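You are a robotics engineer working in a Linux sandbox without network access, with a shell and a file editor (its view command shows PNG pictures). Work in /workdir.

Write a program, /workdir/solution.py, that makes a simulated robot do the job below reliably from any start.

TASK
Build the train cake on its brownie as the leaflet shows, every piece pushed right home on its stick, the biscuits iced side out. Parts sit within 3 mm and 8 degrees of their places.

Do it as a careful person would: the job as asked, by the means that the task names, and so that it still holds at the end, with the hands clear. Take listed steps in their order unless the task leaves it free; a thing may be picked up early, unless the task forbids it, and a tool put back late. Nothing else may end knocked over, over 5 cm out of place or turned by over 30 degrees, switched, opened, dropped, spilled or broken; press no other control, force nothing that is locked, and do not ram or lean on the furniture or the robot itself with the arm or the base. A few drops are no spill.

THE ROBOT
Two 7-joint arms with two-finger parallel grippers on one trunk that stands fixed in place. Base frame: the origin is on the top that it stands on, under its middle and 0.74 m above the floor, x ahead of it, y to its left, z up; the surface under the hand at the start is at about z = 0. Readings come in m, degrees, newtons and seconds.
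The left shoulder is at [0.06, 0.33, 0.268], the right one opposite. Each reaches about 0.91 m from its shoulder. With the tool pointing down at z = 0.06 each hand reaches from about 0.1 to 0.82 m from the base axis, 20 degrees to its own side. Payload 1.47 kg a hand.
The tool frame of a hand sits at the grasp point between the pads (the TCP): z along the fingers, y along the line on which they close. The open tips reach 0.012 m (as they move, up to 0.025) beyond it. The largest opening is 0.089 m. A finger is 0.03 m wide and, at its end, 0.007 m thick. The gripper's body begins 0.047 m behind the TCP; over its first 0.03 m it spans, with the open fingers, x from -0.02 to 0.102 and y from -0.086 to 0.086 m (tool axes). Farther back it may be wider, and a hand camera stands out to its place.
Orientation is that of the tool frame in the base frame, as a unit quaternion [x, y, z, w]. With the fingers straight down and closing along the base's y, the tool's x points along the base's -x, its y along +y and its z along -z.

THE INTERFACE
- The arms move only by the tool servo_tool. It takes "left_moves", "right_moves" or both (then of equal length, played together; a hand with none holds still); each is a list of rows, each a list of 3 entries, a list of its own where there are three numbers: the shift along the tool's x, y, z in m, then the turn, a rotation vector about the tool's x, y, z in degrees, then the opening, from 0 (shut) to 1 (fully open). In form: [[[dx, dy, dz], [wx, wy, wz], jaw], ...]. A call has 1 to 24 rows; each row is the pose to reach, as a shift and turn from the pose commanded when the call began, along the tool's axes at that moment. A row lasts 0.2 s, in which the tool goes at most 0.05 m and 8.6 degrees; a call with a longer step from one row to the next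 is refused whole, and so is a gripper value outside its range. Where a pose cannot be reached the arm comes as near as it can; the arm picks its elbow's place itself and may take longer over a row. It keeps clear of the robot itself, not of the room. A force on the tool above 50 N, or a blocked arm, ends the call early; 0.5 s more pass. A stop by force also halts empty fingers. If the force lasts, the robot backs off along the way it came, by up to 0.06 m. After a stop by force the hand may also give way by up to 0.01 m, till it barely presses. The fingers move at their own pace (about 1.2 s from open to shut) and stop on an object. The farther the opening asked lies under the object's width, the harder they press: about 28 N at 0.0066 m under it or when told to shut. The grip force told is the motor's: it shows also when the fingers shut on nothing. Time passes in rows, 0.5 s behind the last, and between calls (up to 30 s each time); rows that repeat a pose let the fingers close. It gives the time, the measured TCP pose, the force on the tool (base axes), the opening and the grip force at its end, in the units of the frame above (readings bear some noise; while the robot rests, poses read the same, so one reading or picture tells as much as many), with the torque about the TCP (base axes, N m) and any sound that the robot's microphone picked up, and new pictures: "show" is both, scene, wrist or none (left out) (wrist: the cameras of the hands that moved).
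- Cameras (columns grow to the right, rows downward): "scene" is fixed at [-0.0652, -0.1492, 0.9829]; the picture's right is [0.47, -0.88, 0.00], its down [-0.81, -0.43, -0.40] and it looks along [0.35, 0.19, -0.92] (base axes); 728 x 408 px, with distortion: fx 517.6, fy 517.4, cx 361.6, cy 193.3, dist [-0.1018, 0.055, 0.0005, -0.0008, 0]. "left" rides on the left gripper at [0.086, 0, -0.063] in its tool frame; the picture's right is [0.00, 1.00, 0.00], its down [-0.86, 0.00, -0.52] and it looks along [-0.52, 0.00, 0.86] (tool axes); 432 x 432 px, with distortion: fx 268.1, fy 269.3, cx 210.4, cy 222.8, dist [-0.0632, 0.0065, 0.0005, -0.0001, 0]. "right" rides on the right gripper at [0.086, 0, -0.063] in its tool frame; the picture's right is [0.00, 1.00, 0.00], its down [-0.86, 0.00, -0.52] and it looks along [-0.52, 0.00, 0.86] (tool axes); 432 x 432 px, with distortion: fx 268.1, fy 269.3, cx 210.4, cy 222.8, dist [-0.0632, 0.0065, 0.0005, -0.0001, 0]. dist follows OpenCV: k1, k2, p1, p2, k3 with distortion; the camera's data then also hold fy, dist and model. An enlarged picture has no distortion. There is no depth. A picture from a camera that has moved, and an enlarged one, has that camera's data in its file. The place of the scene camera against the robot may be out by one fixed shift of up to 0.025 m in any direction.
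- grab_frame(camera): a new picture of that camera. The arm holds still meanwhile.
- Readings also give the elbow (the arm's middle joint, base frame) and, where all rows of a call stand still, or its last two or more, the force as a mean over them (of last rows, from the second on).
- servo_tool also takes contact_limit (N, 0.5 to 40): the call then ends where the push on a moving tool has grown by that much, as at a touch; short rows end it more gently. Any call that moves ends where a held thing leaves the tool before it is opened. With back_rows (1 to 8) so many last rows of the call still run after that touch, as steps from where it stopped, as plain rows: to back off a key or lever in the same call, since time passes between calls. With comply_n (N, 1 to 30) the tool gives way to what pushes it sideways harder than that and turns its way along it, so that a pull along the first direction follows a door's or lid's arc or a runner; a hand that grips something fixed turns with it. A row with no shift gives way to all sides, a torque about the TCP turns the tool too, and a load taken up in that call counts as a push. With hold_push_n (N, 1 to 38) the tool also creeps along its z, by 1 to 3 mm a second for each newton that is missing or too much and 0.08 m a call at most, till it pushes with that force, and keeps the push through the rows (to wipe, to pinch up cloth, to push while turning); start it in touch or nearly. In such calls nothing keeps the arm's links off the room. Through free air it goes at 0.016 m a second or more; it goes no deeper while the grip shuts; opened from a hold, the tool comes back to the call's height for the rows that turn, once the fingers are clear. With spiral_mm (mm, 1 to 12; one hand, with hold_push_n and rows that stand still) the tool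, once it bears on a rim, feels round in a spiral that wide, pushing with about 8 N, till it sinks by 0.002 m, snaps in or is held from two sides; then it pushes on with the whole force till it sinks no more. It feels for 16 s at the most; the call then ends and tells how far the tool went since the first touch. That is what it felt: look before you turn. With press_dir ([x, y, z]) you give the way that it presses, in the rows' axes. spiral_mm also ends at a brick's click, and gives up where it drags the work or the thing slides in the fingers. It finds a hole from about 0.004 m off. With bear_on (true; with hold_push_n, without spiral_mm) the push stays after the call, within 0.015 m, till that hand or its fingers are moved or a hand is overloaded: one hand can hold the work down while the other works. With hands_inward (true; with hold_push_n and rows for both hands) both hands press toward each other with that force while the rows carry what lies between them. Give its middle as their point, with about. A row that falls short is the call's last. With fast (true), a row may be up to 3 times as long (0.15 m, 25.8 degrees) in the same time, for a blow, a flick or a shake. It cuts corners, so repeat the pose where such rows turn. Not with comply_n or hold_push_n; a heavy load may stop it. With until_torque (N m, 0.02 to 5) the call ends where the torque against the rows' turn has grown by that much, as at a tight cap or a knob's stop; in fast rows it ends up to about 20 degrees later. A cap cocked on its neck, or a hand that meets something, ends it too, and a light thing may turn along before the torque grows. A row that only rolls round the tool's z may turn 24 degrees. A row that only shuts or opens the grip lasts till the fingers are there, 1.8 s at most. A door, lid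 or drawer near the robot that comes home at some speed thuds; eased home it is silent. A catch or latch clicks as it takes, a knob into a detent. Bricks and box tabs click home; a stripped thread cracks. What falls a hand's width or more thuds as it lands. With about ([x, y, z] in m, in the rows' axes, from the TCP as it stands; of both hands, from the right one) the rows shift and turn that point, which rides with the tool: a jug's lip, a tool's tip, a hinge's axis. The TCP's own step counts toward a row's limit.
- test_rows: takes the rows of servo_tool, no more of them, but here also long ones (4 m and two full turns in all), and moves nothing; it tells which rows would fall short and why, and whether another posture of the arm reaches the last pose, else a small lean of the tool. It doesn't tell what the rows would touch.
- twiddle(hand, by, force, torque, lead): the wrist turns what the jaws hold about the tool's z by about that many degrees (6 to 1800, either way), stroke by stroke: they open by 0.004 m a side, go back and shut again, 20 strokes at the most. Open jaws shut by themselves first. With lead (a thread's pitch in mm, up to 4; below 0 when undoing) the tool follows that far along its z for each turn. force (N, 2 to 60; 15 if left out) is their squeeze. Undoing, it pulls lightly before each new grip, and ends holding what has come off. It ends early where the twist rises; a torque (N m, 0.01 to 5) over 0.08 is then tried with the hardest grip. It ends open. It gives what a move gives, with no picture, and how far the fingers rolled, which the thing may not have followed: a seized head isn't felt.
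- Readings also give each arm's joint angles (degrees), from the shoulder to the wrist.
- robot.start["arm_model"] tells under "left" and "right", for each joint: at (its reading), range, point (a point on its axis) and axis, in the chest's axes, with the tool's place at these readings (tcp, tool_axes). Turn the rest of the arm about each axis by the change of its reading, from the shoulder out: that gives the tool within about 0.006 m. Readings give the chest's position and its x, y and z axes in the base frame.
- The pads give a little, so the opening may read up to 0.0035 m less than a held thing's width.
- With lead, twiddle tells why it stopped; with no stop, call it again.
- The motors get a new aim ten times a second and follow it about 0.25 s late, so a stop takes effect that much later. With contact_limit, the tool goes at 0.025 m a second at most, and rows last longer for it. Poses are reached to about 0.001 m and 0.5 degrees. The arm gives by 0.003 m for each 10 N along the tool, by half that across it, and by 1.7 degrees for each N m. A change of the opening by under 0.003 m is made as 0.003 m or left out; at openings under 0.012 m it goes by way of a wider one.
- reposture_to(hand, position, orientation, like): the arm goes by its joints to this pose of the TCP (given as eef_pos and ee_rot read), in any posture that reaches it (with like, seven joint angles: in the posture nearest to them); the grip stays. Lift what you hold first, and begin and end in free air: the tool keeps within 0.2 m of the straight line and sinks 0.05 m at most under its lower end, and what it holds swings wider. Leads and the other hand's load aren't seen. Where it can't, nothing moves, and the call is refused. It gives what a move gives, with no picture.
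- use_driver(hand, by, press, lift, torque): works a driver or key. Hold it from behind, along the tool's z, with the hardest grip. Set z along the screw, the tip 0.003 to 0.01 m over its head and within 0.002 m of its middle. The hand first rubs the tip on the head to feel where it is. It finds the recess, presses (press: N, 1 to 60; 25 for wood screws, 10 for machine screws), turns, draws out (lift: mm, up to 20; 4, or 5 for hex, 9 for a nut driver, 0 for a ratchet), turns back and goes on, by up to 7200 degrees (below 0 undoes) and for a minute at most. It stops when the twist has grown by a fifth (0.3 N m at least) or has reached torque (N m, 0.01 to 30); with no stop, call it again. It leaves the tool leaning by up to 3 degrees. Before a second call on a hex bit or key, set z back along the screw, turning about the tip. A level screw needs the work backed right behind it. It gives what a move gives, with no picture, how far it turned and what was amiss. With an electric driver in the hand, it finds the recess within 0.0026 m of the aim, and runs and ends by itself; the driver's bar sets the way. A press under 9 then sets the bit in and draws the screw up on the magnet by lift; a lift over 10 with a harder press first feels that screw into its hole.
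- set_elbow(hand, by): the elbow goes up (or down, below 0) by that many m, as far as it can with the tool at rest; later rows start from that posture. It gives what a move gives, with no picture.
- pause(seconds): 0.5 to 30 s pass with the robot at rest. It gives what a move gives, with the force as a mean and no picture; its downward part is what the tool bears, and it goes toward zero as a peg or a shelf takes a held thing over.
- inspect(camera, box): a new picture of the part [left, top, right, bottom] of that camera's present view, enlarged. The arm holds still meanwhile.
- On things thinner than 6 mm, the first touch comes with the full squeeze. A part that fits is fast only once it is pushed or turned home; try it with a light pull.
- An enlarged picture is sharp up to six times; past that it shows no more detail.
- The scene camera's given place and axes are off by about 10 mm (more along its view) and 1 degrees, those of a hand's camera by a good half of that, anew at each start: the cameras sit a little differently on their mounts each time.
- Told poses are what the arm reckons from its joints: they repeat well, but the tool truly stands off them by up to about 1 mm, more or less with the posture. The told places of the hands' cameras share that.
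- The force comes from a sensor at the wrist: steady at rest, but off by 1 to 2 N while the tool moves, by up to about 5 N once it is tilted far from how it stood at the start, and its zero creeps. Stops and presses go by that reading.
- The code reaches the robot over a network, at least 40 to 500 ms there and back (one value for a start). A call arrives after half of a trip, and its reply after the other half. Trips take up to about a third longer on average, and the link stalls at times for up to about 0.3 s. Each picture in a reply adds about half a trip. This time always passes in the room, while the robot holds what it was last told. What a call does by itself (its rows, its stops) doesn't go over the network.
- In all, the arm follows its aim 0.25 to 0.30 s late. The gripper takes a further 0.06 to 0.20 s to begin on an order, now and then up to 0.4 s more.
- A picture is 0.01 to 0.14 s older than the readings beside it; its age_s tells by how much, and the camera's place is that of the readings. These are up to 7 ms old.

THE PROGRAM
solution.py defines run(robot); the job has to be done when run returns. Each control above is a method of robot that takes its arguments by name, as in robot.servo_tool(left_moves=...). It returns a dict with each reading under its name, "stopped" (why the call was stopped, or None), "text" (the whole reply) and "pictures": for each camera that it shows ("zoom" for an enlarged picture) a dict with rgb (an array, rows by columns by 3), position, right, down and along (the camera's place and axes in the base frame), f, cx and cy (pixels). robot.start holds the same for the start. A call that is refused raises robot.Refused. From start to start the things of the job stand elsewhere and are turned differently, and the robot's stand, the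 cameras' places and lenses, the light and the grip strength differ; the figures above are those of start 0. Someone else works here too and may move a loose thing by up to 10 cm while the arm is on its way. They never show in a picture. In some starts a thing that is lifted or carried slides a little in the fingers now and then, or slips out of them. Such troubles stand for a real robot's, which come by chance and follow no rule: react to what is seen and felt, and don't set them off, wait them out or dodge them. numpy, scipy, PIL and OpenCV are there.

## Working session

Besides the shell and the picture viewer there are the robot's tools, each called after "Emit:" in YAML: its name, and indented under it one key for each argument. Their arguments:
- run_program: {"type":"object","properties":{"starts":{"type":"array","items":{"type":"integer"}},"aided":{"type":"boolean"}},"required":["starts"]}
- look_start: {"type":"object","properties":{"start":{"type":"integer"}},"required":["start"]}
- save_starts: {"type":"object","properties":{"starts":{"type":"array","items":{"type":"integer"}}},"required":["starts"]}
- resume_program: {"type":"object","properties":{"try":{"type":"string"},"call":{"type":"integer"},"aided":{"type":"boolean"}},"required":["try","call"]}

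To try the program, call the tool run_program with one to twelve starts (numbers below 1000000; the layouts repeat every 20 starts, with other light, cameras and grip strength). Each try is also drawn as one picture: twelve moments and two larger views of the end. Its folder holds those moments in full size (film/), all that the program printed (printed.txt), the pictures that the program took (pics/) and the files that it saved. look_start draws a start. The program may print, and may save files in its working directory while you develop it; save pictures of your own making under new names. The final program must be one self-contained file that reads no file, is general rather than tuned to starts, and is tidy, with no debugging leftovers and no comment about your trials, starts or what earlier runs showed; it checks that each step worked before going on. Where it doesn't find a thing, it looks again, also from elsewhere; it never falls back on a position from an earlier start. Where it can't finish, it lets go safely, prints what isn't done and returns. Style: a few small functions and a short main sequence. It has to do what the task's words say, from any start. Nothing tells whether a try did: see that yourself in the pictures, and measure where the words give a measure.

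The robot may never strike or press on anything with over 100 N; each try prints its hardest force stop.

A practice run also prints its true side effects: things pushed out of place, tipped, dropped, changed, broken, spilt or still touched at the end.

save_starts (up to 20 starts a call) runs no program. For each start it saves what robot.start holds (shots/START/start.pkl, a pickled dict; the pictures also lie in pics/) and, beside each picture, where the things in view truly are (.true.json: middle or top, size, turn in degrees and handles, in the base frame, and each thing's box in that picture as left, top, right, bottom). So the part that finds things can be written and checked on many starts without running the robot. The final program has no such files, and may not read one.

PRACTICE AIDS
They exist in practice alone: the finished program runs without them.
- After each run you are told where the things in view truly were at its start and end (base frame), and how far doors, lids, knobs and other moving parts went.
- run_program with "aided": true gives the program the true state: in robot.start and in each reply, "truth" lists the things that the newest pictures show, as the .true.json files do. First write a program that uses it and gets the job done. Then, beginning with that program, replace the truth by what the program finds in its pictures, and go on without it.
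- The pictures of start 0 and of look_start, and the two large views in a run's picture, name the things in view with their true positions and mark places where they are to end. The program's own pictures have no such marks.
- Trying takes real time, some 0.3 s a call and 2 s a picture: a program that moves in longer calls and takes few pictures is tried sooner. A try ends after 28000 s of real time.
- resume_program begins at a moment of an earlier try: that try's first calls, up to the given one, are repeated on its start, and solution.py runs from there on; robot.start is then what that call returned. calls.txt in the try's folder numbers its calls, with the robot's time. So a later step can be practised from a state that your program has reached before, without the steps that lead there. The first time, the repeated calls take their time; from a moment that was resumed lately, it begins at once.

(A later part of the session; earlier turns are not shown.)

Emit:
run_program:
  starts: [102,107,108,109,113,114,115,116,117,118,119,120]

```text
start 102: the program ran to its end; ended at 1106 s after 721 calls; force stops 0; side effects: none; picture: runs/055_start102/film.png
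truly, at the start (base frame, m): brownie chassis middle [0.304, -0.028, 0.069], turned -88.0 degrees; small biscuit wheel middle [0.245, 0.13, 0.037], turned -90.0 degrees; large biscuit wheel middle [0.245, 0.215, 0.043], turned -90.0 degrees; ring sweet middle [0.245, 0.295, 0.035], turned -90.0 degrees; small biscuit wheel middle [0.245, -0.18, 0.037], turned -90.0 degrees; large biscuit wheel middle [0.245, -0.265, 0.043], turned -90.0 degrees; ring sweet middle [0.245, -0.345, 0.035], turned -90.0 degrees; swiss roll boiler middle [0.433, 0.141, 0.033], turned 83.0 degrees; chocolate biscuit middle [0.32, -0.345, 0.04], turned -90.0 degrees; cake cab middle [0.328, -0.163, 0.042], turned 100.0 degrees; chocolate roof middle [0.424, -0.193, 0.019], turned 36.0 degrees; wafer funnel middle [0.317, 0.319, 0.019], turned -14.0 degrees; gumdrop dome middle [0.302, -0.29, 0.028], turned 112.0 degrees; train cake leaflet middle [0.605, -0.025, 0.133], turned -90.0 degrees; second train cake board middle [0.325, -0.265, 0.016], turned -90.0 degrees; first train cake board middle [0.325, 0.215, 0.016], turned -90.0 degrees
truly, at the end (base frame, m): brownie chassis middle [0.305, -0.03, 0.069], turned -87.0 degrees; small biscuit wheel middle [0.256, 0.011, 0.036], turned -177.0 degrees; large biscuit wheel middle [0.36, 0.016, 0.042], turned -177.0 degrees; ring sweet middle [0.213, -0.013, 0.037], turned -87.0 degrees; small biscuit wheel middle [0.26, -0.075, 0.036], turned 3.0 degrees; large biscuit wheel middle [0.364, -0.07, 0.042], turned 3.0 degrees; ring sweet middle [0.214, -0.055, 0.037], turned 93.0 degrees; swiss roll boiler middle [0.272, -0.031, 0.081], turned -88.0 degrees; chocolate biscuit middle [0.222, -0.033, 0.082], turned -88.0 degrees; cake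 cab middle [0.365, -0.028, 0.09], turned 93.0 degrees; chocolate roof middle [0.365, -0.028, 0.135], turned 93.0 degrees; wafer funnel middle [0.252, -0.032, 0.117], turned -45.0 degrees; gumdrop dome middle [0.306, -0.03, 0.107], turned -163.0 degrees

start 107: the program ran to its end; ended at 1232 s after 750 calls; force stops 0; side effects: none; picture: runs/055_start107/film.png
truly, at the start (base frame, m): brownie chassis middle [0.318, 0.064, 0.069], turned -91.0 degrees; small biscuit wheel middle [0.231, 0.234, 0.037], turned -92.0 degrees; large biscuit wheel middle [0.233, 0.319, 0.043], turned -92.0 degrees; ring sweet middle [0.236, 0.399, 0.035], turned -92.0 degrees; small biscuit wheel middle [0.247, -0.098, 0.037], turned -90.0 degrees; large biscuit wheel middle [0.248, -0.183, 0.043], turned -90.0 degrees; ring sweet middle [0.248, -0.263, 0.035], turned -90.0 degrees; swiss roll boiler middle [0.389, 0.266, 0.033], turned -22.0 degrees; chocolate biscuit middle [0.323, -0.262, 0.04], turned -90.0 degrees; cake cab middle [0.313, -0.186, 0.042], turned -59.0 degrees; chocolate roof middle [0.311, -0.072, 0.019], turned 97.0 degrees; wafer funnel middle [0.469, 0.454, 0.03], turned 165.0 degrees; gumdrop dome middle [0.424, -0.225, 0.028], turned 129.0 degrees; train cake leaflet middle [0.593, 0.092, 0.133], turned -88.0 degrees; second train cake board middle [0.328, -0.182, 0.016], turned -90.0 degrees; first train cake board middle [0.313, 0.317, 0.016], turned -92.0 degrees
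truly, at the end (base frame, m): brownie chassis middle [0.318, 0.063, 0.069], turned -91.0 degrees; small biscuit wheel middle [0.272, 0.107, 0.036], turned 179.0 degrees; large biscuit wheel middle [0.376, 0.106, 0.042], turned 179.0 degrees; ring sweet middle [0.227, 0.086, 0.037], turned 89.0 degrees; small biscuit wheel middle [0.271, 0.021, 0.036], turned -1.0 degrees; large biscuit wheel middle [0.375, 0.019, 0.042], turned -1.0 degrees; ring sweet middle [0.227, 0.044, 0.037], turned -91.0 degrees; swiss roll boiler middle [0.286, 0.064, 0.081], turned -91.0 degrees; chocolate biscuit middle [0.237, 0.065, 0.082], turned -91.0 degrees; cake cab middle [0.378, 0.063, 0.09], turned 90.0 degrees; chocolate roof middle [0.378, 0.063, 0.135], turned 90.0 degrees; wafer funnel middle [0.267, 0.065, 0.117], turned 51.0 degrees; gumdrop dome middle [0.32, 0.063, 0.107], turned -153.0 degrees

start 108: the program ran to its end; ended at 1545 s after 927 calls; force stops 0; side effects: none; picture: runs/055_start108/film.png
truly, at the start (base frame, m): brownie chassis middle [0.256, -0.084, 0.069], turned -91.0 degrees; small biscuit wheel middle [0.186, 0.076, 0.037], turned -87.0 degrees; large biscuit wheel middle [0.181, 0.16, 0.043], turned -87.0 degrees; ring sweet middle [0.176, 0.24, 0.035], turned -87.0 degrees; small biscuit wheel middle [0.208, -0.234, 0.037], turned -94.0 degrees; large biscuit wheel middle [0.202, -0.319, 0.043], turned -94.0 degrees; ring sweet middle [0.197, -0.399, 0.035], turned -94.0 degrees; swiss roll boiler middle [0.311, 0.065, 0.033], turned 85.0 degrees; chocolate biscuit middle [0.272, -0.404, 0.04], turned -94.0 degrees; cake cab middle [0.303, -0.229, 0.042], turned -119.0 degrees; chocolate roof middle [0.347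, -0.334, 0.019], turned -4.0 degrees; wafer funnel middle [0.294, 0.213, 0.019], turned 97.0 degrees; gumdrop dome middle [0.351, -0.415, 0.032], turned -94.0 degrees; train cake leaflet middle [0.534, -0.082, 0.133], turned -91.0 degrees; second train cake board middle [0.282, -0.325, 0.016], turned -94.0 degrees; first train cake board middle [0.261, 0.165, 0.016], turned -87.0 degrees
truly, at the end (base frame, m): brownie chassis middle [0.259, -0.083, 0.069], turned -89.0 degrees; small biscuit wheel middle [0.212, -0.04, 0.036], turned -179.0 degrees; large biscuit wheel middle [0.316, -0.039, 0.042], turned -179.0 degrees; ring sweet middle [0.167, -0.063, 0.037], turned -89.0 degrees; small biscuit wheel middle [0.213, -0.127, 0.036], turned 1.0 degrees; large biscuit wheel middle [0.317, -0.126, 0.042], turned 1.0 degrees; ring sweet middle [0.168, -0.105, 0.037], turned 91.0 degrees; swiss roll boiler middle [0.227, -0.083, 0.081], turned -89.0 degrees; chocolate biscuit middle [0.178, -0.085, 0.082], turned -89.0 degrees; cake cab middle [0.319, -0.082, 0.09], turned 91.0 degrees; chocolate roof middle [0.319, -0.083, 0.135], turned -89.0 degrees; wafer funnel middle [0.208, -0.084, 0.117], turned -62.0 degrees; gumdrop dome middle [0.261, -0.083, 0.107], turned 174.0 degrees; second train cake board middle [0.282, -0.326, 0.016], turned -94.0 degrees

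start 109: the program ran to its end; ended at 1097 s after 697 calls; force stops 0; side effects: none; picture: runs/055_start109/film.png
truly, at the start (base frame, m): brownie chassis middle [0.26, 0.014, 0.069], turned -96.0 degrees; small biscuit wheel middle [0.194, 0.178, 0.037], turned -97.0 degrees; large biscuit wheel middle [0.204, 0.263, 0.043], turned -97.0 degrees; ring sweet middle [0.213, 0.342, 0.035], turned -97.0 degrees; small biscuit wheel middle [0.203, -0.137, 0.037], turned -96.0 degrees; large biscuit wheel middle [0.194, -0.222, 0.043], turned -96.0 degrees; ring sweet middle [0.185, -0.301, 0.035], turned -96.0 degrees; swiss roll boiler middle [0.371, 0.189, 0.033], turned 21.0 degrees; chocolate biscuit middle [0.26, -0.309, 0.04], turned -96.0 degrees; cake cab middle [0.259, -0.137, 0.042], turned 77.0 degrees; chocolate roof middle [0.381, -0.257, 0.019], turned -93.0 degrees; wafer funnel middle [0.302, 0.345, 0.019], turned -53.0 degrees; gumdrop dome middle [0.36, -0.135, 0.028], turned -9.0 degrees; train cake leaflet middle [0.539, 0.0, 0.133], turned -90.0 degrees; second train cake board middle [0.273, -0.23, 0.016], turned -96.0 degrees; first train cake board middle [0.283, 0.253, 0.016], turned -97.0 degrees
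truly, at the end (base frame, m): brownie chassis middle [0.261, 0.013, 0.069], turned -96.0 degrees; small biscuit wheel middle [0.219, 0.061, 0.036], turned 174.0 degrees; large biscuit wheel middle [0.322, 0.05, 0.042], turned 174.0 degrees; ring sweet middle [0.172, 0.044, 0.038], turned -96.0 degrees; small biscuit wheel middle [0.21, -0.025, 0.036], turned -6.0 degrees; large biscuit wheel middle [0.313, -0.036, 0.042], turned -6.0 degrees; ring sweet middle [0.168, 0.002, 0.037], turned -96.0 degrees; swiss roll boiler middle [0.229, 0.017, 0.081], turned -96.0 degrees; chocolate biscuit middle [0.18, 0.022, 0.082], turned -96.0 degrees; cake cab middle [0.321, 0.007, 0.09], turned 83.0 degrees; chocolate roof middle [0.321, 0.006, 0.135], turned -96.0 degrees; wafer funnel middle [0.21, 0.019, 0.117], turned 2.0 degrees; gumdrop dome middle [0.263, 0.013, 0.107], turned -150.0 degrees

start 113: the program ran to its end; ended at 1176 s after 770 calls; force stops 0; side effects: none; picture: runs/055_start113/film.png
truly, at the start (base frame, m): brownie chassis middle [0.262, 0.024, 0.069], turned -92.0 degrees; small biscuit wheel middle [0.184, 0.183, 0.037], turned -93.0 degrees; large biscuit wheel middle [0.188, 0.268, 0.043], turned -93.0 degrees; ring sweet middle [0.191, 0.348, 0.035], turned -93.0 degrees; small biscuit wheel middle [0.207, -0.14, 0.037], turned -86.0 degrees; large biscuit wheel middle [0.212, -0.225, 0.043], turned -86.0 degrees; ring sweet middle [0.217, -0.305, 0.035], turned -86.0 degrees; swiss roll boiler middle [0.292, 0.254, 0.033], turned 91.0 degrees; chocolate biscuit middle [0.292, -0.3, 0.04], turned -86.0 degrees; cake cab middle [0.27, -0.232, 0.042], turned 81.0 degrees; chocolate roof middle [0.345, -0.188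, 0.019], turned 102.0 degrees; wafer funnel middle [0.396, 0.35, 0.013], turned -102.0 degrees; gumdrop dome middle [0.328, -0.289, 0.028], turned -10.0 degrees; train cake leaflet middle [0.536, 0.04, 0.133], turned -90.0 degrees; second train cake board middle [0.292, -0.22, 0.016], turned -86.0 degrees; first train cake board middle [0.268, 0.264, 0.016], turned -93.0 degrees
truly, at the end (base frame, m): brownie chassis middle [0.264, 0.017, 0.069], turned -92.0 degrees; small biscuit wheel middle [0.219, 0.062, 0.036], turned 178.0 degrees; large biscuit wheel middle [0.323, 0.058, 0.042], turned 178.0 degrees; ring sweet middle [0.173, 0.042, 0.037], turned 88.0 degrees; small biscuit wheel middle [0.215, -0.024, 0.036], turned -2.0 degrees; large biscuit wheel middle [0.319, -0.028, 0.042], turned -2.0 degrees; ring sweet middle [0.171, 0.0, 0.037], turned -92.0 degrees; swiss roll boiler middle [0.231, 0.019, 0.081], turned -92.0 degrees; chocolate biscuit middle [0.183, 0.021, 0.082], turned -92.0 degrees; cake cab middle [0.324, 0.014, 0.09], turned 88.0 degrees; chocolate roof middle [0.324, 0.015, 0.135], turned 87.0 degrees; wafer funnel middle [0.213, 0.02, 0.117], turned 99.0 degrees; gumdrop dome middle [0.266, 0.017, 0.107], turned -157.0 degrees

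start 114: the program ran to its end; ended at 1012 s after 697 calls; force stops 0; side effects: none; picture: runs/055_start114/film.png
truly, at the start (base frame, m): brownie chassis middle [0.27, 0.025, 0.069], turned -90.0 degrees; small biscuit wheel middle [0.199, 0.185, 0.037], turned -94.0 degrees; large biscuit wheel middle [0.204, 0.269, 0.043], turned -94.0 degrees; ring sweet middle [0.209, 0.349, 0.035], turned -94.0 degrees; small biscuit wheel middle [0.199, -0.134, 0.037], turned -91.0 degrees; large biscuit wheel middle [0.198, -0.219, 0.043], turned -91.0 degrees; ring sweet middle [0.197, -0.299, 0.035], turned -91.0 degrees; swiss roll boiler middle [0.362, 0.151, 0.033], turned 84.0 degrees; chocolate biscuit middle [0.272, -0.3, 0.04], turned -91.0 degrees; cake cab middle [0.36, -0.176, 0.042], turned -88.0 degrees; chocolate roof middle [0.26, -0.117, 0.019], turned 95.0 degrees; wafer funnel middle [0.276, 0.265, 0.019], turned 172.0 degrees; gumdrop dome middle [0.388, -0.215, 0.019], turned 1.0 degrees; train cake leaflet middle [0.547, -0.004, 0.133], turned -89.0 degrees; second train cake board middle [0.278, -0.22, 0.016], turned -91.0 degrees; first train cake board middle [0.284, 0.264, 0.016], turned -94.0 degrees
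truly, at the end (base frame, m): brownie chassis middle [0.272, 0.025, 0.069], turned -90.0 degrees; small biscuit wheel middle [0.226, 0.068, 0.036], turned 180.0 degrees; large biscuit wheel middle [0.33, 0.068, 0.042], turned 180.0 degrees; ring sweet middle [0.181, 0.046, 0.038], turned 90.0 degrees; small biscuit wheel middle [0.225, -0.018, 0.036], turned 0.0 degrees; large biscuit wheel middle [0.329, -0.018, 0.042], turned 0.0 degrees; ring sweet middle [0.181, 0.004, 0.037], turned -90.0 degrees; swiss roll boiler middle [0.24, 0.025, 0.081], turned -90.0 degrees; chocolate biscuit middle [0.191, 0.025, 0.082], turned -90.0 degrees; cake cab middle [0.333, 0.024, 0.09], turned -90.0 degrees; chocolate roof middle [0.332, 0.025, 0.135], turned 90.0 degrees; wafer funnel middle [0.221, 0.025, 0.117], turned -65.0 degrees; gumdrop dome middle [0.275, 0.024, 0.107], turned -70.0 degrees

start 115: the program ran to its end; ended at 1176 s after 710 calls; force stops 0; side effects: none; picture: runs/055_start115/film.png
truly, at the start (base frame, m): brownie chassis middle [0.255, 0.093, 0.069], turned -88.0 degrees; small biscuit wheel middle [0.195, 0.23, 0.037], turned -90.0 degrees; large biscuit wheel middle [0.195, 0.315, 0.043], turned -90.0 degrees; ring sweet middle [0.195, 0.395, 0.035], turned -90.0 degrees; small biscuit wheel middle [0.201, -0.087, 0.037], turned -86.0 degrees; large biscuit wheel middle [0.207, -0.172, 0.043], turned -86.0 degrees; ring sweet middle [0.213, -0.252, 0.035], turned -86.0 degrees; swiss roll boiler middle [0.286, 0.311, 0.033], turned -88.0 degrees; chocolate biscuit middle [0.288, -0.247, 0.04], turned -86.0 degrees; cake cab middle [0.279, -0.053, 0.042], turned 126.0 degrees; chocolate roof middle [0.382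, -0.184, 0.019], turned 24.0 degrees; wafer funnel middle [0.28, 0.379, 0.019], turned 77.0 degrees; gumdrop dome middle [0.272, -0.195, 0.028], turned 82.0 degrees; train cake leaflet middle [0.535, 0.093, 0.133], turned -93.0 degrees; second train cake board middle [0.287, -0.166, 0.016], turned -86.0 degrees; first train cake board middle [0.275, 0.315, 0.016], turned -90.0 degrees
truly, at the end (base frame, m): brownie chassis middle [0.256, 0.093, 0.069], turned -88.0 degrees; small biscuit wheel middle [0.207, 0.135, 0.036], turned -178.0 degrees; large biscuit wheel middle [0.311, 0.138, 0.042], turned -178.0 degrees; ring sweet middle [0.164, 0.111, 0.037], turned 92.0 degrees; small biscuit wheel middle [0.21, 0.049, 0.036], turned 2.0 degrees; large biscuit wheel middle [0.314, 0.052, 0.042], turned 2.0 degrees; ring sweet middle [0.165, 0.069, 0.037], turned -88.0 degrees; swiss roll boiler middle [0.222, 0.092, 0.081], turned -89.0 degrees; chocolate biscuit middle [0.174, 0.091, 0.082], turned -89.0 degrees; cake cab middle [0.316, 0.095, 0.09], turned 92.0 degrees; chocolate roof middle [0.316, 0.096, 0.135], turned -88.0 degrees; wafer funnel middle [0.204, 0.092, 0.117], turned -15.0 degrees; gumdrop dome middle [0.257, 0.094, 0.107], turned 155.0 degrees; first train cake board middle [0.275, 0.315, 0.016], turned -90.0 degrees

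start 116: the program ran to its end; ended at 1144 s after 768 calls; force stops 0; side effects: none; picture: runs/055_start116/film.png
truly, at the start (base frame, m): brownie chassis middle [0.271, -0.018, 0.069], turned -86.0 degrees; small biscuit wheel middle [0.209, 0.131, 0.037], turned -85.0 degrees; large biscuit wheel middle [0.202, 0.215, 0.043], turned -85.0 degrees; ring sweet middle [0.195, 0.295, 0.035], turned -85.0 degrees; small biscuit wheel middle [0.202, -0.177, 0.037], turned -96.0 degrees; large biscuit wheel middle [0.193, -0.262, 0.043], turned -96.0 degrees; ring sweet middle [0.184, -0.341, 0.035], turned -96.0 degrees; swiss roll boiler middle [0.367, 0.144, 0.033], turned -9.0 degrees; chocolate biscuit middle [0.259, -0.349, 0.04], turned -96.0 degrees; cake cab middle [0.351, -0.171, 0.042], turned 79.0 degrees; chocolate roof middle [0.337, -0.283, 0.019], turned -6.0 degrees; wafer funnel middle [0.289, 0.239, 0.019], turned -115.0 degrees; gumdrop dome middle [0.264, -0.196, 0.028], turned -62.0 degrees; train cake leaflet middle [0.532, -0.041, 0.133], turned -94.0 degrees; second train cake board middle [0.272, -0.27, 0.016], turned -96.0 degrees; first train cake board middle [0.282, 0.222, 0.016], turned -85.0 degrees
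truly, at the end (base frame, m): brownie chassis middle [0.274, -0.019, 0.069], turned -86.0 degrees; small biscuit wheel middle [0.223, 0.02, 0.036], turned -176.0 degrees; large biscuit wheel middle [0.327, 0.028, 0.042], turned -176.0 degrees; ring sweet middle [0.181, -0.005, 0.037], turned -86.0 degrees; small biscuit wheel middle [0.23, -0.065, 0.036], turned 4.0 degrees; large biscuit wheel middle [0.334, -0.057, 0.042], turned 4.0 degrees; ring sweet middle [0.184, -0.047, 0.037], turned 94.0 degrees; swiss roll boiler middle [0.24, -0.022, 0.081], turned -86.0 degrees; chocolate biscuit middle [0.192, -0.025, 0.082], turned -86.0 degrees; cake cab middle [0.333, -0.014, 0.09], turned 94.0 degrees; chocolate roof middle [0.334, -0.014, 0.135], turned 94.0 degrees; wafer funnel middle [0.222, -0.023, 0.117], turned -20.0 degrees; gumdrop dome middle [0.275, -0.019, 0.107], turned -3.0 degrees

start 117: the program ran to its end; ended at 1153 s after 751 calls; force stops 0; side effects: none; picture: runs/055_start117/film.png
truly, at the start (base frame, m): brownie chassis middle [0.313, -0.026, 0.069], turned -85.0 degrees; small biscuit wheel middle [0.229, 0.132, 0.037], turned -91.0 degrees; large biscuit wheel middle [0.231, 0.217, 0.043], turned -91.0 degrees; ring sweet middle [0.232, 0.297, 0.035], turned -91.0 degrees; small biscuit wheel middle [0.223, -0.2, 0.037], turned -81.0 degrees; large biscuit wheel middle [0.235, -0.284, 0.043], turned -81.0 degrees; ring sweet middle [0.247, -0.363, 0.035], turned -81.0 degrees; swiss roll boiler middle [0.315, 0.229, 0.033], turned -102.0 degrees; chocolate biscuit middle [0.321, -0.352, 0.04], turned -81.0 degrees; cake cab middle [0.41, -0.161, 0.042], turned 171.0 degrees; chocolate roof middle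 [0.326, -0.27, 0.019], turned 17.0 degrees; wafer funnel middle [0.418, 0.152, 0.017], turned 96.0 degrees; gumdrop dome middle [0.49, -0.299, 0.011], turned 156.0 degrees; train cake leaflet middle [0.587, -0.049, 0.133], turned -85.0 degrees; second train cake board middle [0.314, -0.272, 0.016], turned -81.0 degrees; first train cake board middle [0.311, 0.216, 0.016], turned -91.0 degrees
truly, at the end (base frame, m): brownie chassis middle [0.315, -0.026, 0.069], turned -85.0 degrees; small biscuit wheel middle [0.264, 0.013, 0.036], turned -175.0 degrees; large biscuit wheel middle [0.368, 0.022, 0.042], turned -175.0 degrees; ring sweet middle [0.222, -0.012, 0.037], turned -85.0 degrees; small biscuit wheel middle [0.271, -0.072, 0.036], turned 5.0 degrees; large biscuit wheel middle [0.375, -0.064, 0.042], turned 5.0 degrees; ring sweet middle [0.225, -0.054, 0.038], turned 95.0 degrees; swiss roll boiler middle [0.282, -0.028, 0.081], turned -86.0 degrees; chocolate biscuit middle [0.234, -0.032, 0.082], turned -86.0 degrees; cake cab middle [0.374, -0.02, 0.09], turned -85.0 degrees; chocolate roof middle [0.375, -0.021, 0.135], turned 96.0 degrees; wafer funnel middle [0.264, -0.029, 0.117], turned -42.0 degrees; gumdrop dome middle [0.316, -0.025, 0.107], turned 109.0 degrees

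start 118: the program ran to its end; ended at 1223 s after 816 calls; force stops 0; side effects: none; picture: runs/055_start118/film.png
truly, at the start (base frame, m): brownie chassis middle [0.335, -0.12, 0.069], turned -86.0 degrees; small biscuit wheel middle [0.245, 0.03, 0.037], turned -90.0 degrees; large biscuit wheel middle [0.245, 0.115, 0.043], turned -90.0 degrees; ring sweet middle [0.245, 0.195, 0.035], turned -90.0 degrees; small biscuit wheel middle [0.25, -0.281, 0.037], turned -86.0 degrees; large biscuit wheel middle [0.257, -0.365, 0.043], turned -86.0 degrees; ring sweet middle [0.262, -0.445, 0.035], turned -86.0 degrees; swiss roll boiler middle [0.391, 0.087, 0.033], turned -109.0 degrees; chocolate biscuit middle [0.337, -0.44, 0.04], turned -86.0 degrees; cake cab middle [0.318, -0.327, 0.042], turned -89.0 degrees; chocolate roof middle [0.405, -0.316, 0.019], turned -67.0 degrees; wafer funnel middle [0.294, 0.216, 0.019], turned 3.0 degrees; gumdrop dome middle [0.405, -0.387, 0.028], turned 155.0 degrees; second train cake board middle [0.336, -0.36, 0.016], turned -86.0 degrees; train cake leaflet middle [0.585, -0.148, 0.133], turned -91.0 degrees; first train cake board middle [0.325, 0.115, 0.016], turned -90.0 degrees
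truly, at the end (base frame, m): brownie chassis middle [0.336, -0.121, 0.069], turned -86.0 degrees; small biscuit wheel middle [0.286, -0.081, 0.036], turned -176.0 degrees; large biscuit wheel middle [0.39, -0.074, 0.042], turned -176.0 degrees; ring sweet middle [0.244, -0.106, 0.037], turned -86.0 degrees; small biscuit wheel middle [0.292, -0.167, 0.036], turned 4.0 degrees; large biscuit wheel middle [0.396, -0.16, 0.042], turned 4.0 degrees; ring sweet middle [0.246, -0.148, 0.037], turned -86.0 degrees; swiss roll boiler middle [0.304, -0.123, 0.081], turned -87.0 degrees; chocolate biscuit middle [0.255, -0.126, 0.082], turned -87.0 degrees; cake cab middle [0.396, -0.118, 0.09], turned 94.0 degrees; chocolate roof middle [0.396, -0.118, 0.135], turned -87.0 degrees; wafer funnel middle [0.285, -0.125, 0.117], turned -140.0 degrees; gumdrop dome middle [0.338, -0.121, 0.107], turned 175.0 degrees; second train cake board middle [0.336, -0.36, 0.016], turned -86.0 degrees

start 119: the program ran to its end; ended at 1088 s after 730 calls; force stops 0; side effects: none; picture: runs/055_start119/film.png
truly, at the start (base frame, m): brownie chassis middle [0.325, 0.026, 0.069], turned -92.0 degrees; small biscuit wheel middle [0.25, 0.178, 0.037], turned -80.0 degrees; large biscuit wheel middle [0.236, 0.262, 0.043], turned -80.0 degrees; ring sweet middle [0.222, 0.341, 0.035], turned -80.0 degrees; small biscuit wheel middle [0.243, -0.127, 0.037], turned -89.0 degrees; large biscuit wheel middle [0.245, -0.212, 0.043], turned -89.0 degrees; ring sweet middle [0.246, -0.292, 0.035], turned -89.0 degrees; swiss roll boiler middle [0.339, 0.219, 0.033], turned 144.0 degrees; chocolate biscuit middle [0.321, -0.29, 0.04], turned -89.0 degrees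; cake cab middle [0.301, -0.144, 0.042], turned 93.0 degrees; chocolate roof middle [0.39, -0.214, 0.019], turned 1.0 degrees; wafer funnel middle [0.44, 0.292, 0.013], turned -84.0 degrees; gumdrop dome middle [0.328, -0.229, 0.028], turned 2.0 degrees; train cake leaflet middle [0.572, -0.01, 0.133], turned -89.0 degrees; second train cake board middle [0.325, -0.21, 0.016], turned -89.0 degrees; first train cake board middle [0.315, 0.275, 0.016], turned -80.0 degrees
truly, at the end (base frame, m): brownie chassis middle [0.326, 0.025, 0.069], turned -92.0 degrees; small biscuit wheel middle [0.28, 0.07, 0.036], turned 178.0 degrees; large biscuit wheel middle [0.384, 0.066, 0.042], turned 178.0 degrees; ring sweet middle [0.235, 0.05, 0.038], turned 88.0 degrees; small biscuit wheel middle [0.277, -0.016, 0.036], turned -2.0 degrees; large biscuit wheel middle [0.381, -0.02, 0.042], turned -2.0 degrees; ring sweet middle [0.234, 0.008, 0.038], turned 88.0 degrees; swiss roll boiler middle [0.293, 0.026, 0.081], turned -93.0 degrees; chocolate biscuit middle [0.245, 0.028, 0.082], turned -93.0 degrees; cake cab middle [0.386, 0.024, 0.09], turned 88.0 degrees; chocolate roof middle [0.386, 0.022, 0.135], turned 88.0 degrees; wafer funnel middle [0.275, 0.027, 0.117], turned -83.0 degrees; gumdrop dome middle [0.328, 0.025, 0.107], turned -131.0 degrees

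start 120: the program ran to its end; ended at 1029 s after 704 calls; force stops 0; side effects: none; picture: runs/055_start120/film.png
truly, at the start (base frame, m): brownie chassis middle [0.253, 0.019, 0.069], turned -89.0 degrees; small biscuit wheel middle [0.208, 0.186, 0.037], turned -94.0 degrees; large biscuit wheel middle [0.214, 0.27, 0.043], turned -94.0 degrees; ring sweet middle [0.219, 0.35, 0.035], turned -94.0 degrees; small biscuit wheel middle [0.195, -0.133, 0.037], turned -92.0 degrees; large biscuit wheel middle [0.192, -0.218, 0.043], turned -92.0 degrees; ring sweet middle [0.189, -0.298, 0.035], turned -92.0 degrees; swiss roll boiler middle [0.277, 0.355, 0.033], turned -10.0 degrees; chocolate biscuit middle [0.264, -0.301, 0.04], turned -92.0 degrees; cake cab middle [0.313, -0.115, 0.042], turned 125.0 degrees; chocolate roof middle [0.377, -0.226, 0.019], turned 58.0 degrees; wafer funnel middle [0.26, 0.228, 0.019], turned 11.0 degrees; gumdrop dome middle [0.375, -0.309, 0.028], turned 13.0 degrees; train cake leaflet middle [0.539, -0.007, 0.133], turned -90.0 degrees; second train cake board middle [0.272, -0.221, 0.016], turned -92.0 degrees; first train cake board middle [0.293, 0.265, 0.016], turned -94.0 degrees
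truly, at the end (base frame, m): brownie chassis middle [0.257, 0.019, 0.069], turned -89.0 degrees; small biscuit wheel middle [0.209, 0.062, 0.036], turned -179.0 degrees; large biscuit wheel middle [0.313, 0.063, 0.042], turned -179.0 degrees; ring sweet middle [0.165, 0.039, 0.037], turned -89.0 degrees; small biscuit wheel middle [0.21, -0.025, 0.036], turned 1.0 degrees; large biscuit wheel middle [0.314, -0.023, 0.042], turned 1.0 degrees; ring sweet middle [0.165, -0.003, 0.037], turned -89.0 degrees; swiss roll boiler middle [0.223, 0.019, 0.081], turned -90.0 degrees; chocolate biscuit middle [0.174, 0.018, 0.082], turned -90.0 degrees; cake cab middle [0.316, 0.021, 0.09], turned 91.0 degrees; chocolate roof middle [0.317, 0.021, 0.135], turned 92.0 degrees; wafer funnel middle [0.205, 0.018, 0.117], turned -127.0 degrees; gumdrop dome middle [0.258, 0.019, 0.107], turned -171.0 degrees
```

```bash
cd /workdir && python dg.py 055 2>&1 | head -120; ls runs/055_start120; cat runs/055_start120/printed.txt
```

```text
055_start102      6
   737|rear right w| confirm ring sweet 0.42 @[245.2 295.8 33.3] d<[3.1 1.4 1.0] [-0.0 -0.4 -0.5]>
   827|front left w| confirm ring sweet 0.44 @[246.7 -345.5 35.3] d<[0.5 0.2 -0.1] [0.0 -0.0 0.8]>
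  1231|left buffer| seated left buffer 0.68 5 <[0.1 -0.1 -2.3] [0.8 2.5 0.0]>
  1315|boiler| in hand 0.86 12 @[8.1 -0.5 7.4] d<[0.3 -0.3 3.7] [-1.2 0.1 -0.2]> 3.00
  1522|cab| no plan 1 2
  1570|cab| felt to 6.80
055_start107      12
   642|front right | confirm ring sweet 0.39 @[235.0 398.5 35.1] d<[-1.7 -0.8 -1.0] [-0.1 -0.6 -0.7]>
   799|front left w| confirm ring sweet 0.42 @[247.1 -262.1 34.0] d<[0.3 0.7 -0.4] [0.0 -0.2 -0.3]>
   902|rear left wh| confirm ring sweet 0.33 @[248.1 -265.1 35.4] d<[1.2 -2.2 1.0] [0.1 -0.3 1.0]>
  1299|boiler| in hand 0.74 12 @[8.8 1.1 5.9] d<[1.0 -0.1 3.6] [-5.8 -0.3 0.1]> 4.70
  1525|cab| no plan 1 2
  1573|cab| felt to 6.80
  1631|roof| in hand 0.79 6 @[-0.1 0.2 11.7] d<[-0.0 -0.0 3.0] [0.3 0.2 0.4]> 16.60
  1816|funnel| no plan 2 0 x3
  1817|funnel| no plan 2 146
  1817|funnel| no plan 2 179
  1842|funnel| no plan 1 3
  1842|funnel| no plan 1 6
055_start108      22
   821|rear right w| in hand 0.93 3 @[-9.1 0.2 5.1] d<[0.0 0.2 -5.8] [0.0 2.0 -0.1]> 18.20
   822|rear right w| no plan 1 7 x3
   822|rear right w| TROUBLE the rear right wheel cannot be lined up
  1143|rear left wh| in hand 0.84 6 @[11.3 0.7 19.1] d<[0.0 0.9 3.7] [-0.0 -0.4 -0.2]> 18.80
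  1213|right buffer| refused left <[153.5 -61.8 58.5] az -180 lean 0 to -180> x6
  1230|right buffer| no plan 2 2844
  1237|right buffer| refused left <[146.9 -66.6 55.4] az 176 lean 21 to -136> x11
  1269|right buffer| no plan 2 2716
  1281|right buffer| refused left <[149.9 -73.4 57.8] az -172 lean 33 to -62> x2
  1286|right buffer| no plan 2 2426
  1301|right buffer| refused left <[174.4 240.9 56.3] az 3 lean 15 to 3> x3
  1490|left buffer| confirm gumdrop 0.41 @[353.0 -416.4 32.2] d<[-0.2 -0.3 -0.4] [0.7 0.1 -0.1]>
055_start109      8
   582|| found small wheel 0.44 @[202.5 -137.5 36.8]
   661|front right | confirm ring sweet 0.35 @[212.9 341.2 36.0] d<[0.4 -1.5 -0.8] [-0.1 -0.1 -0.4]>
   727|rear right w| confirm ring sweet 0.37 @[212.2 342.0 36.3] d<[-0.3 -0.8 -0.4] [0.0 -0.2 0.3]>
   929|rear left wh| confirm gumdrop 0.40 @[360.9 -133.7 40.0] d<[0.9 0.3 0.2] [0.0 -0.3 0.1]>
   929|rear left wh| confirm ring sweet 0.42 @[185.1 -301.5 35.1] d<[0.6 0.2 -0.0] [0.0 -0.0 0.6]>
  1371|boiler| in hand 0.80 12 @[8.3 0.9 7.9] d<[0.4 0.2 4.0] [-1.8 0.4 -0.2]> 2.40
  1562|cab| no plan 1 2
  1605|cab| felt to 6.80
055_start113      15
   650|front right | confirm ring sweet 0.42 @[192.5 348.5 35.2] d<[0.4 -0.6 -0.3] [-0.0 -0.2 -0.3]>
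   759|rear right w| in hand 0.86 6 @[-9.2 0.1 19.5] d<[0.0 -0.2 4.9] [0.1 3.7 0.9]> 17.80
   786|rear right w| seated rear right wheel 0.97 2 <[0.3 -0.7 7.0] [-0.7 2.9 -0.0]> x2
   884|front left w| confirm ring sweet 0.44 @[217.6 -305.6 34.5] d<[0.5 -0.2 0.2] [0.0 -0.2 0.3]>
   979|rear left wh| confirm ring sweet 0.41 @[217.2 -306.1 34.5] d<[0.1 -0.7 0.2] [0.2 -0.8 1.6]>
  1169|right buffer| seated right buffer 0.96 1 <[-0.0 -0.3 -2.0] [-0.1 -0.3 -0.0]>
  1203|left buffer| confirm ring sweet 0.37 @[217.3 -305.8 35.0] d<[0.4 -0.9 0.1] [-0.0 0.4 -1.5]>
  1213|left buffer| no plan 2 2222
  1251|left buffer| no plan 1 16
  1287|left buffer| felt to 6.46
  1294|left buffer| seated left buffer 0.79 5 <[-0.2 0.1 5.8] [-0.2 0.1 0.0]> x2
  1533|boiler door| in hand 0.96 2 @[11.0 -0.3 21.7] d<[-0.0 -0.0 3.2] [0.0 -1.0 -0.2]> 9.80
055_start114      11
   769|front left w| confirm ring sweet 0.42 @[197.1 -299.1 35.1] d<[0.7 -0.6 0.4] [0.0 -0.4 1.0]>
   789|front left w| in hand 0.96 2 @[9.0 0.3 8.5] d<[0.0 0.3 -3.6] [-0.0 0.8 -0.0]> 17.50
   852|rear left wh| confirm ring sweet 0.36 @[196.9 -299.7 35.2] d<[0.4 -1.1 0.5] [0.0 -0.1 0.1]>
  1057|left buffer| confirm ring sweet 0.34 @[196.4 -298.3 35.3] d<[-0.3 0.3 0.1] [-0.0 -0.0 -0.1]>
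  1086|left buffer| in hand 0.91 1 @[12.3 0.3 22.2] d<[0.0 0.3 0.5] [0.0 6.7 0.1]> 19.80
  1419|cab| no plan 1 2
  1465|cab| felt to 6.80
  1582|dome| no plan 2 532
  1607|dome| no plan 1 23
  1638|dome| felt to 8.16
  1764|funnel| seated rear right wheel 0.53 5 <[-1.1 -1.6 1.5] [-0.2 -0.8 -0.0]>
055_start115      6
   638|front right | confirm ring sweet 0.43 @[195.3 394.7 35.0] d<[-0.2 0.1 -0.0] [-0.0 -0.4 -0.7]>
   796|front left w| confirm ring sweet 0.36 @[213.0 -252.8 34.9] d<[1.1 -0.7 0.6] [0.0 -0.2 0.5]>
  1032|right buffer| confirm ring sweet 0.36 @[195.1 395.1 34.4] d<[-0.2 0.6 -0.2] [0.0 0.1 -0.2]>
  1138|left buffer| confirm ring sweet 0.41 @[213.6 -252.7 34.7] d<[0.2 -0.4 -0.1] [0.0 -0.2 0.2]>
  1519|cab| no plan 1 2
  1564|cab| felt to 6.80
055_start116      15
   625|front right | confirm ring sweet 0.42 @[195.4 295.1 34.4] d<[0.2 -0.0 -0.1] [-0.1 -0.0 -0.6]>
   696|rear right w| confirm ring sweet 0.36 @[195.1 295.8 34.7] d<[-0.1 0.7 0.2] [-0.1 -0.1 -0.7]>
   781|front left w| confirm ring sweet 0.36 @[183.6 -342.3 34.7] d<[0.0 -0.7 0.4] [0.1 0.2 0.7]>
   862|rear left wh| confirm gumdrop 0.37 @[264.5 -196.2 40.6] d<[0.2 0.6 -0.3] [-0.2 -0.1 0.0]>
   981|right buffer| confirm ring sweet 0.32 @[195.7 294.1 34.4] d<[1.1 -1.3 0.1] [-0.1 0.1 -1.0]>
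  1083|left buffer| confirm ring sweet 0.40 @[184.4 -341.8 34.6] d<[0.2 -0.3 -0.1] [-0.0 -0.2 -0.5]>
  1169|left buffer| seated left buffer 0.96 1 <[-0.0 -0.1 -1.9] [0.2 -0.1 -0.0]>
  1254|boiler| in hand 0.80 12 @[7.6 0.1 9.4] d<[-0.6 -0.0 3.5] [1.5 0.4 -0.0]> 2.20
  1465|cab| no plan 1 2
  1514|cab| felt to 6.80
  1520|cab| seated cab 0.82 5 <[0.3 -2.2 -6.9] [1.4 -0.5 0.1]>
  1740|funnel| refused left <[271.1 255.9 43.3] az -23 lean 23 to 115>
055_start117      12
   663|rear right w| confirm ring sweet 0.44 @[231.9 297.3 36.6] d<[0.5 0.5 0.2] [-0.1 -0.4 -0.3]>
   748|front left w| confirm ring sweet 0.44 @[248.2 -363.4 34.9] d<[0.5 0.1 -0.0] [0.2 -0.5 1.0]>
  1134|left buffer| seated left buffer 0.71 5 <[0.1 -0.1 -2.1] [0.5 1.5 0.0]>
  1202|boiler| in hand 0.80 12 @[7.7 0.0 6.5] d<[0.3 0.0 3.2] [-0.2 0.1 -0.1]> 2.20
  1217|boiler| in hand 0.77 12 @[7.7 -0.1 10.7] d<[0.0 -0.1 4.2] [-1.7 0.0 0.2]> 1.90
  1417|cab| no plan 1 2
  1469|cab| felt to 6.80
  1593|dome| no plan 2 686
  1621|dome| no plan 1 23
  1677|dome| felt to 8.16
  1710|funnel| no plan 2 100
  1710|funnel| no plan 2 48
055_start118      12
  1014|left buffer| confirm ring sweet 0.42 @[262.7 -445.1 34.9] d<[0.3 -0.1 0.0] [-0.0 0.1 0.3]>
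  1400|cab| no plan 1 2
  1417|cab| in hand 0.91 2 @[0.8 -0.4 41.0] d<[0.4 -0.5 6.9] [0.1 0.1 -0.1]> 1.90
  1592|dome| confirm gumdrop 0.00 @[404.4 -386.5 27.8] d<[0.0 0.0 0.0] [0.0 0.0 -0.0]>
  1592|dome| TROUBLE the gumdrop has been moved
  1611|dome| recheck gumdrop 0.20 @[422.3 -434.2 28.1] d<[17.9 -47.7 0.3] [0.1 -0.1 89.7]>
  1625|dome| search gumdrop 0.68 @[376.4 -306.5 20.9]
  1642|dome| no plan 2 42 x3
  1736|dome| no plan 2 640
  1766|dome| no plan 1 23
  1799|dome| felt to 8.16
  1943|funnel| seated boiler door 0.37 5 <[0.2 0.0 0.6] [0.7 -2.8 0.0]>
055_start119      10
   695|front right | confirm ring sweet 0.39 @[222.9 338.7 36.2] d<[-2.6 -1.9 -1.6] [0.1 -0.4 -0.4]>
   866|front left w| confirm ring sweet 0.38 @[245.1 -291.8 33.3] d<[0.4 0.5 -0.2] [0.1 -0.1 0.3]>
   964|rear left wh| confirm ring sweet 0.37 @[246.4 -292.7 33.9] d<[1.7 -0.4 0.3] [0.1 -0.5 0.3]>
  1156|right buffer| seated right buffer 0.95 1 <[-0.4 0.0 -1.9] [-0.1 -0.1 -0.0]>
  1287|left buffer| seated left buffer 0.73 5 <[0.1 -0.1 -1.7] [0.2 2.8 -0.0]>
  1358|boiler| in hand 0.80 12 @[8.1 0.3 6.9] d<[0.2 0.2 3.6] [0.4 0.1 0.5]> 2.00
calls.txt
d001.jpg
d002.jpg
d003.jpg
d004.jpg
d005.jpg
d006.jpg
d007.jpg
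d008.jpg
d009.jpg
d010.jpg
d011.jpg
d012.jpg
d013.jpg
d014.jpg
d015.jpg
d016.jpg
d017.jpg
d018.jpg
d019.jpg
d020.jpg
d021.jpg
d022.jpg
d023.jpg
d024.jpg
d025.jpg
d026.jpg
d027.jpg
d028.jpg
d029.jpg
d030.jpg
d031.jpg
d032.jpg
d033.jpg
d034.jpg
d035.jpg
d036.jpg
d037.jpg
d038.jpg
d039.jpg
d040.jpg
d041.jpg
d042.jpg
d043.jpg
d044.jpg
d045.jpg
d046.jpg
d047.jpg
d048.jpg
d049.jpg
d050.jpg
d051.jpg
d052.jpg
d053.jpg
d054.jpg
d055.jpg
d056.jpg
d057.jpg
d058.jpg
d059.jpg
d060.jpg
d061.jpg
d062.jpg
d063.jpg
d064.jpg
d065.jpg
d066.jpg
d067.jpg
d068.jpg
d069.jpg
d070.jpg
d071.jpg
d072.jpg
d073.jpg
d074.jpg
d075.jpg
d076.jpg
d077.jpg
d078.jpg
d079.jpg
d080.jpg
d081.jpg
d082.jpg
d083.jpg
d084.jpg
d085.jpg
d086.jpg
d087.jpg
d088.jpg
d089.jpg
d090.jpg
d091.jpg
d092.jpg
d093.jpg
d094.jpg
d095.jpg
d096.jpg
d097.jpg
d098.jpg
d099.jpg
d100.jpg
d101.jpg
d102.jpg
d103.jpg
d104.jpg
d105.jpg
d106.jpg
d107.jpg
d108.jpg
d109.jpg
d110.jpg
d111.jpg
dumps.pkl
film
film.png
log.txt
pics
printed.txt
solution.py
```

```bash
cd /workdir && cp -r src v/src_055; ls v | head -100; cat dg.py
```

```text
a.jpg
a.png
a.txt
a0.jpg
a8.jpg
b.png
b.txt
c.png
cal0.pkl
cal20.pkl
cal21.pkl
cal22.pkl
cal23.pkl
cal24.pkl
cal25.pkl
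cal26.pkl
cal27.pkl
cal28.pkl
cal29.pkl
cal3.pkl
cal6.pkl
colours.pkl
d.png
gum.txt
ih.pkl
ihall.pkl
m.jpg
m1.jpg
m6.jpg
m9.jpg
o.txt
o0.txt
o1.txt
o2.txt
o8.txt
roof_before.txt
scenes0.png
scenes12.png
scenes18.png
scenes6.png
seat.pkl
sol_026.py
solution_023.py
src_023
src_024
src_034
src_035
src_037
src_038
src_048
src_050
src_052
src_053
src_055
src_ctx4_a
t10.out
t18.txt
import sys,glob,re
for f in sorted(glob.glob(f'runs/{sys.argv[1]}_start*/log.txt'),key=lambda f:int(re.search(r'start(\d+)',f)[1])):
    L=open(f).read().split('\n');step='';out=[];last=None;cnt=0
    for l in L:
        t=l[5:].strip()
        if t.startswith('====='): step=' '.join(t.split()[1:-2])
        w=t.split()
        bad=t.startswith(('TROUBLE','search','neighbour','refused','touched','no plan'))
        if t.startswith('found') and float(re.search(r'(\d\.\d+)',t)[1])<.47: bad=True
        if t.startswith('calibrated') and float(w[2])<.65: bad=True
        if t.startswith('seated'):
            q=float(re.search(r'(\d\.\d+)',t)[1]);z=float(re.search(r'<\[([^\]]*)\]',t)[1].split()[2])
            bad=q<.42 or abs(z)>1.45
        if t.startswith('in hand'):
            m=re.search(r'd<\[([^\]]*)\] \[([^\]]*)\]',t);bad=float(w[2])<.55 or max(abs(float(x)) for x in m[1].split())>2.6 or max(abs(float(x)) for x in m[2].split())>6
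        if t.startswith('recheck'): bad=float(re.search(r'(\d\.\d+)',t)[1])<.47
        if t.startswith(('confirm','base')): bad=float(re.search(r'(\d\.\d+)',t)[1])<.45
        if t.startswith('felt to'): bad=float(w[2])>1.6 and float(w[2])!=14
        if bad:
            key=(step,t[:14])
            if key==last: cnt+=1;continue
            if cnt: out[-1]+=' x%d'%(cnt+1)
            last=key;cnt=0;out.append('  %s|%s| %s'%(l[:4],step[:12],t[:105]))
    print(f[5:-8],L[-2][:4],len(out));print('\n'.join(out[:int(sys.argv[2]) if len(sys.argv)>2 else 12]))
```

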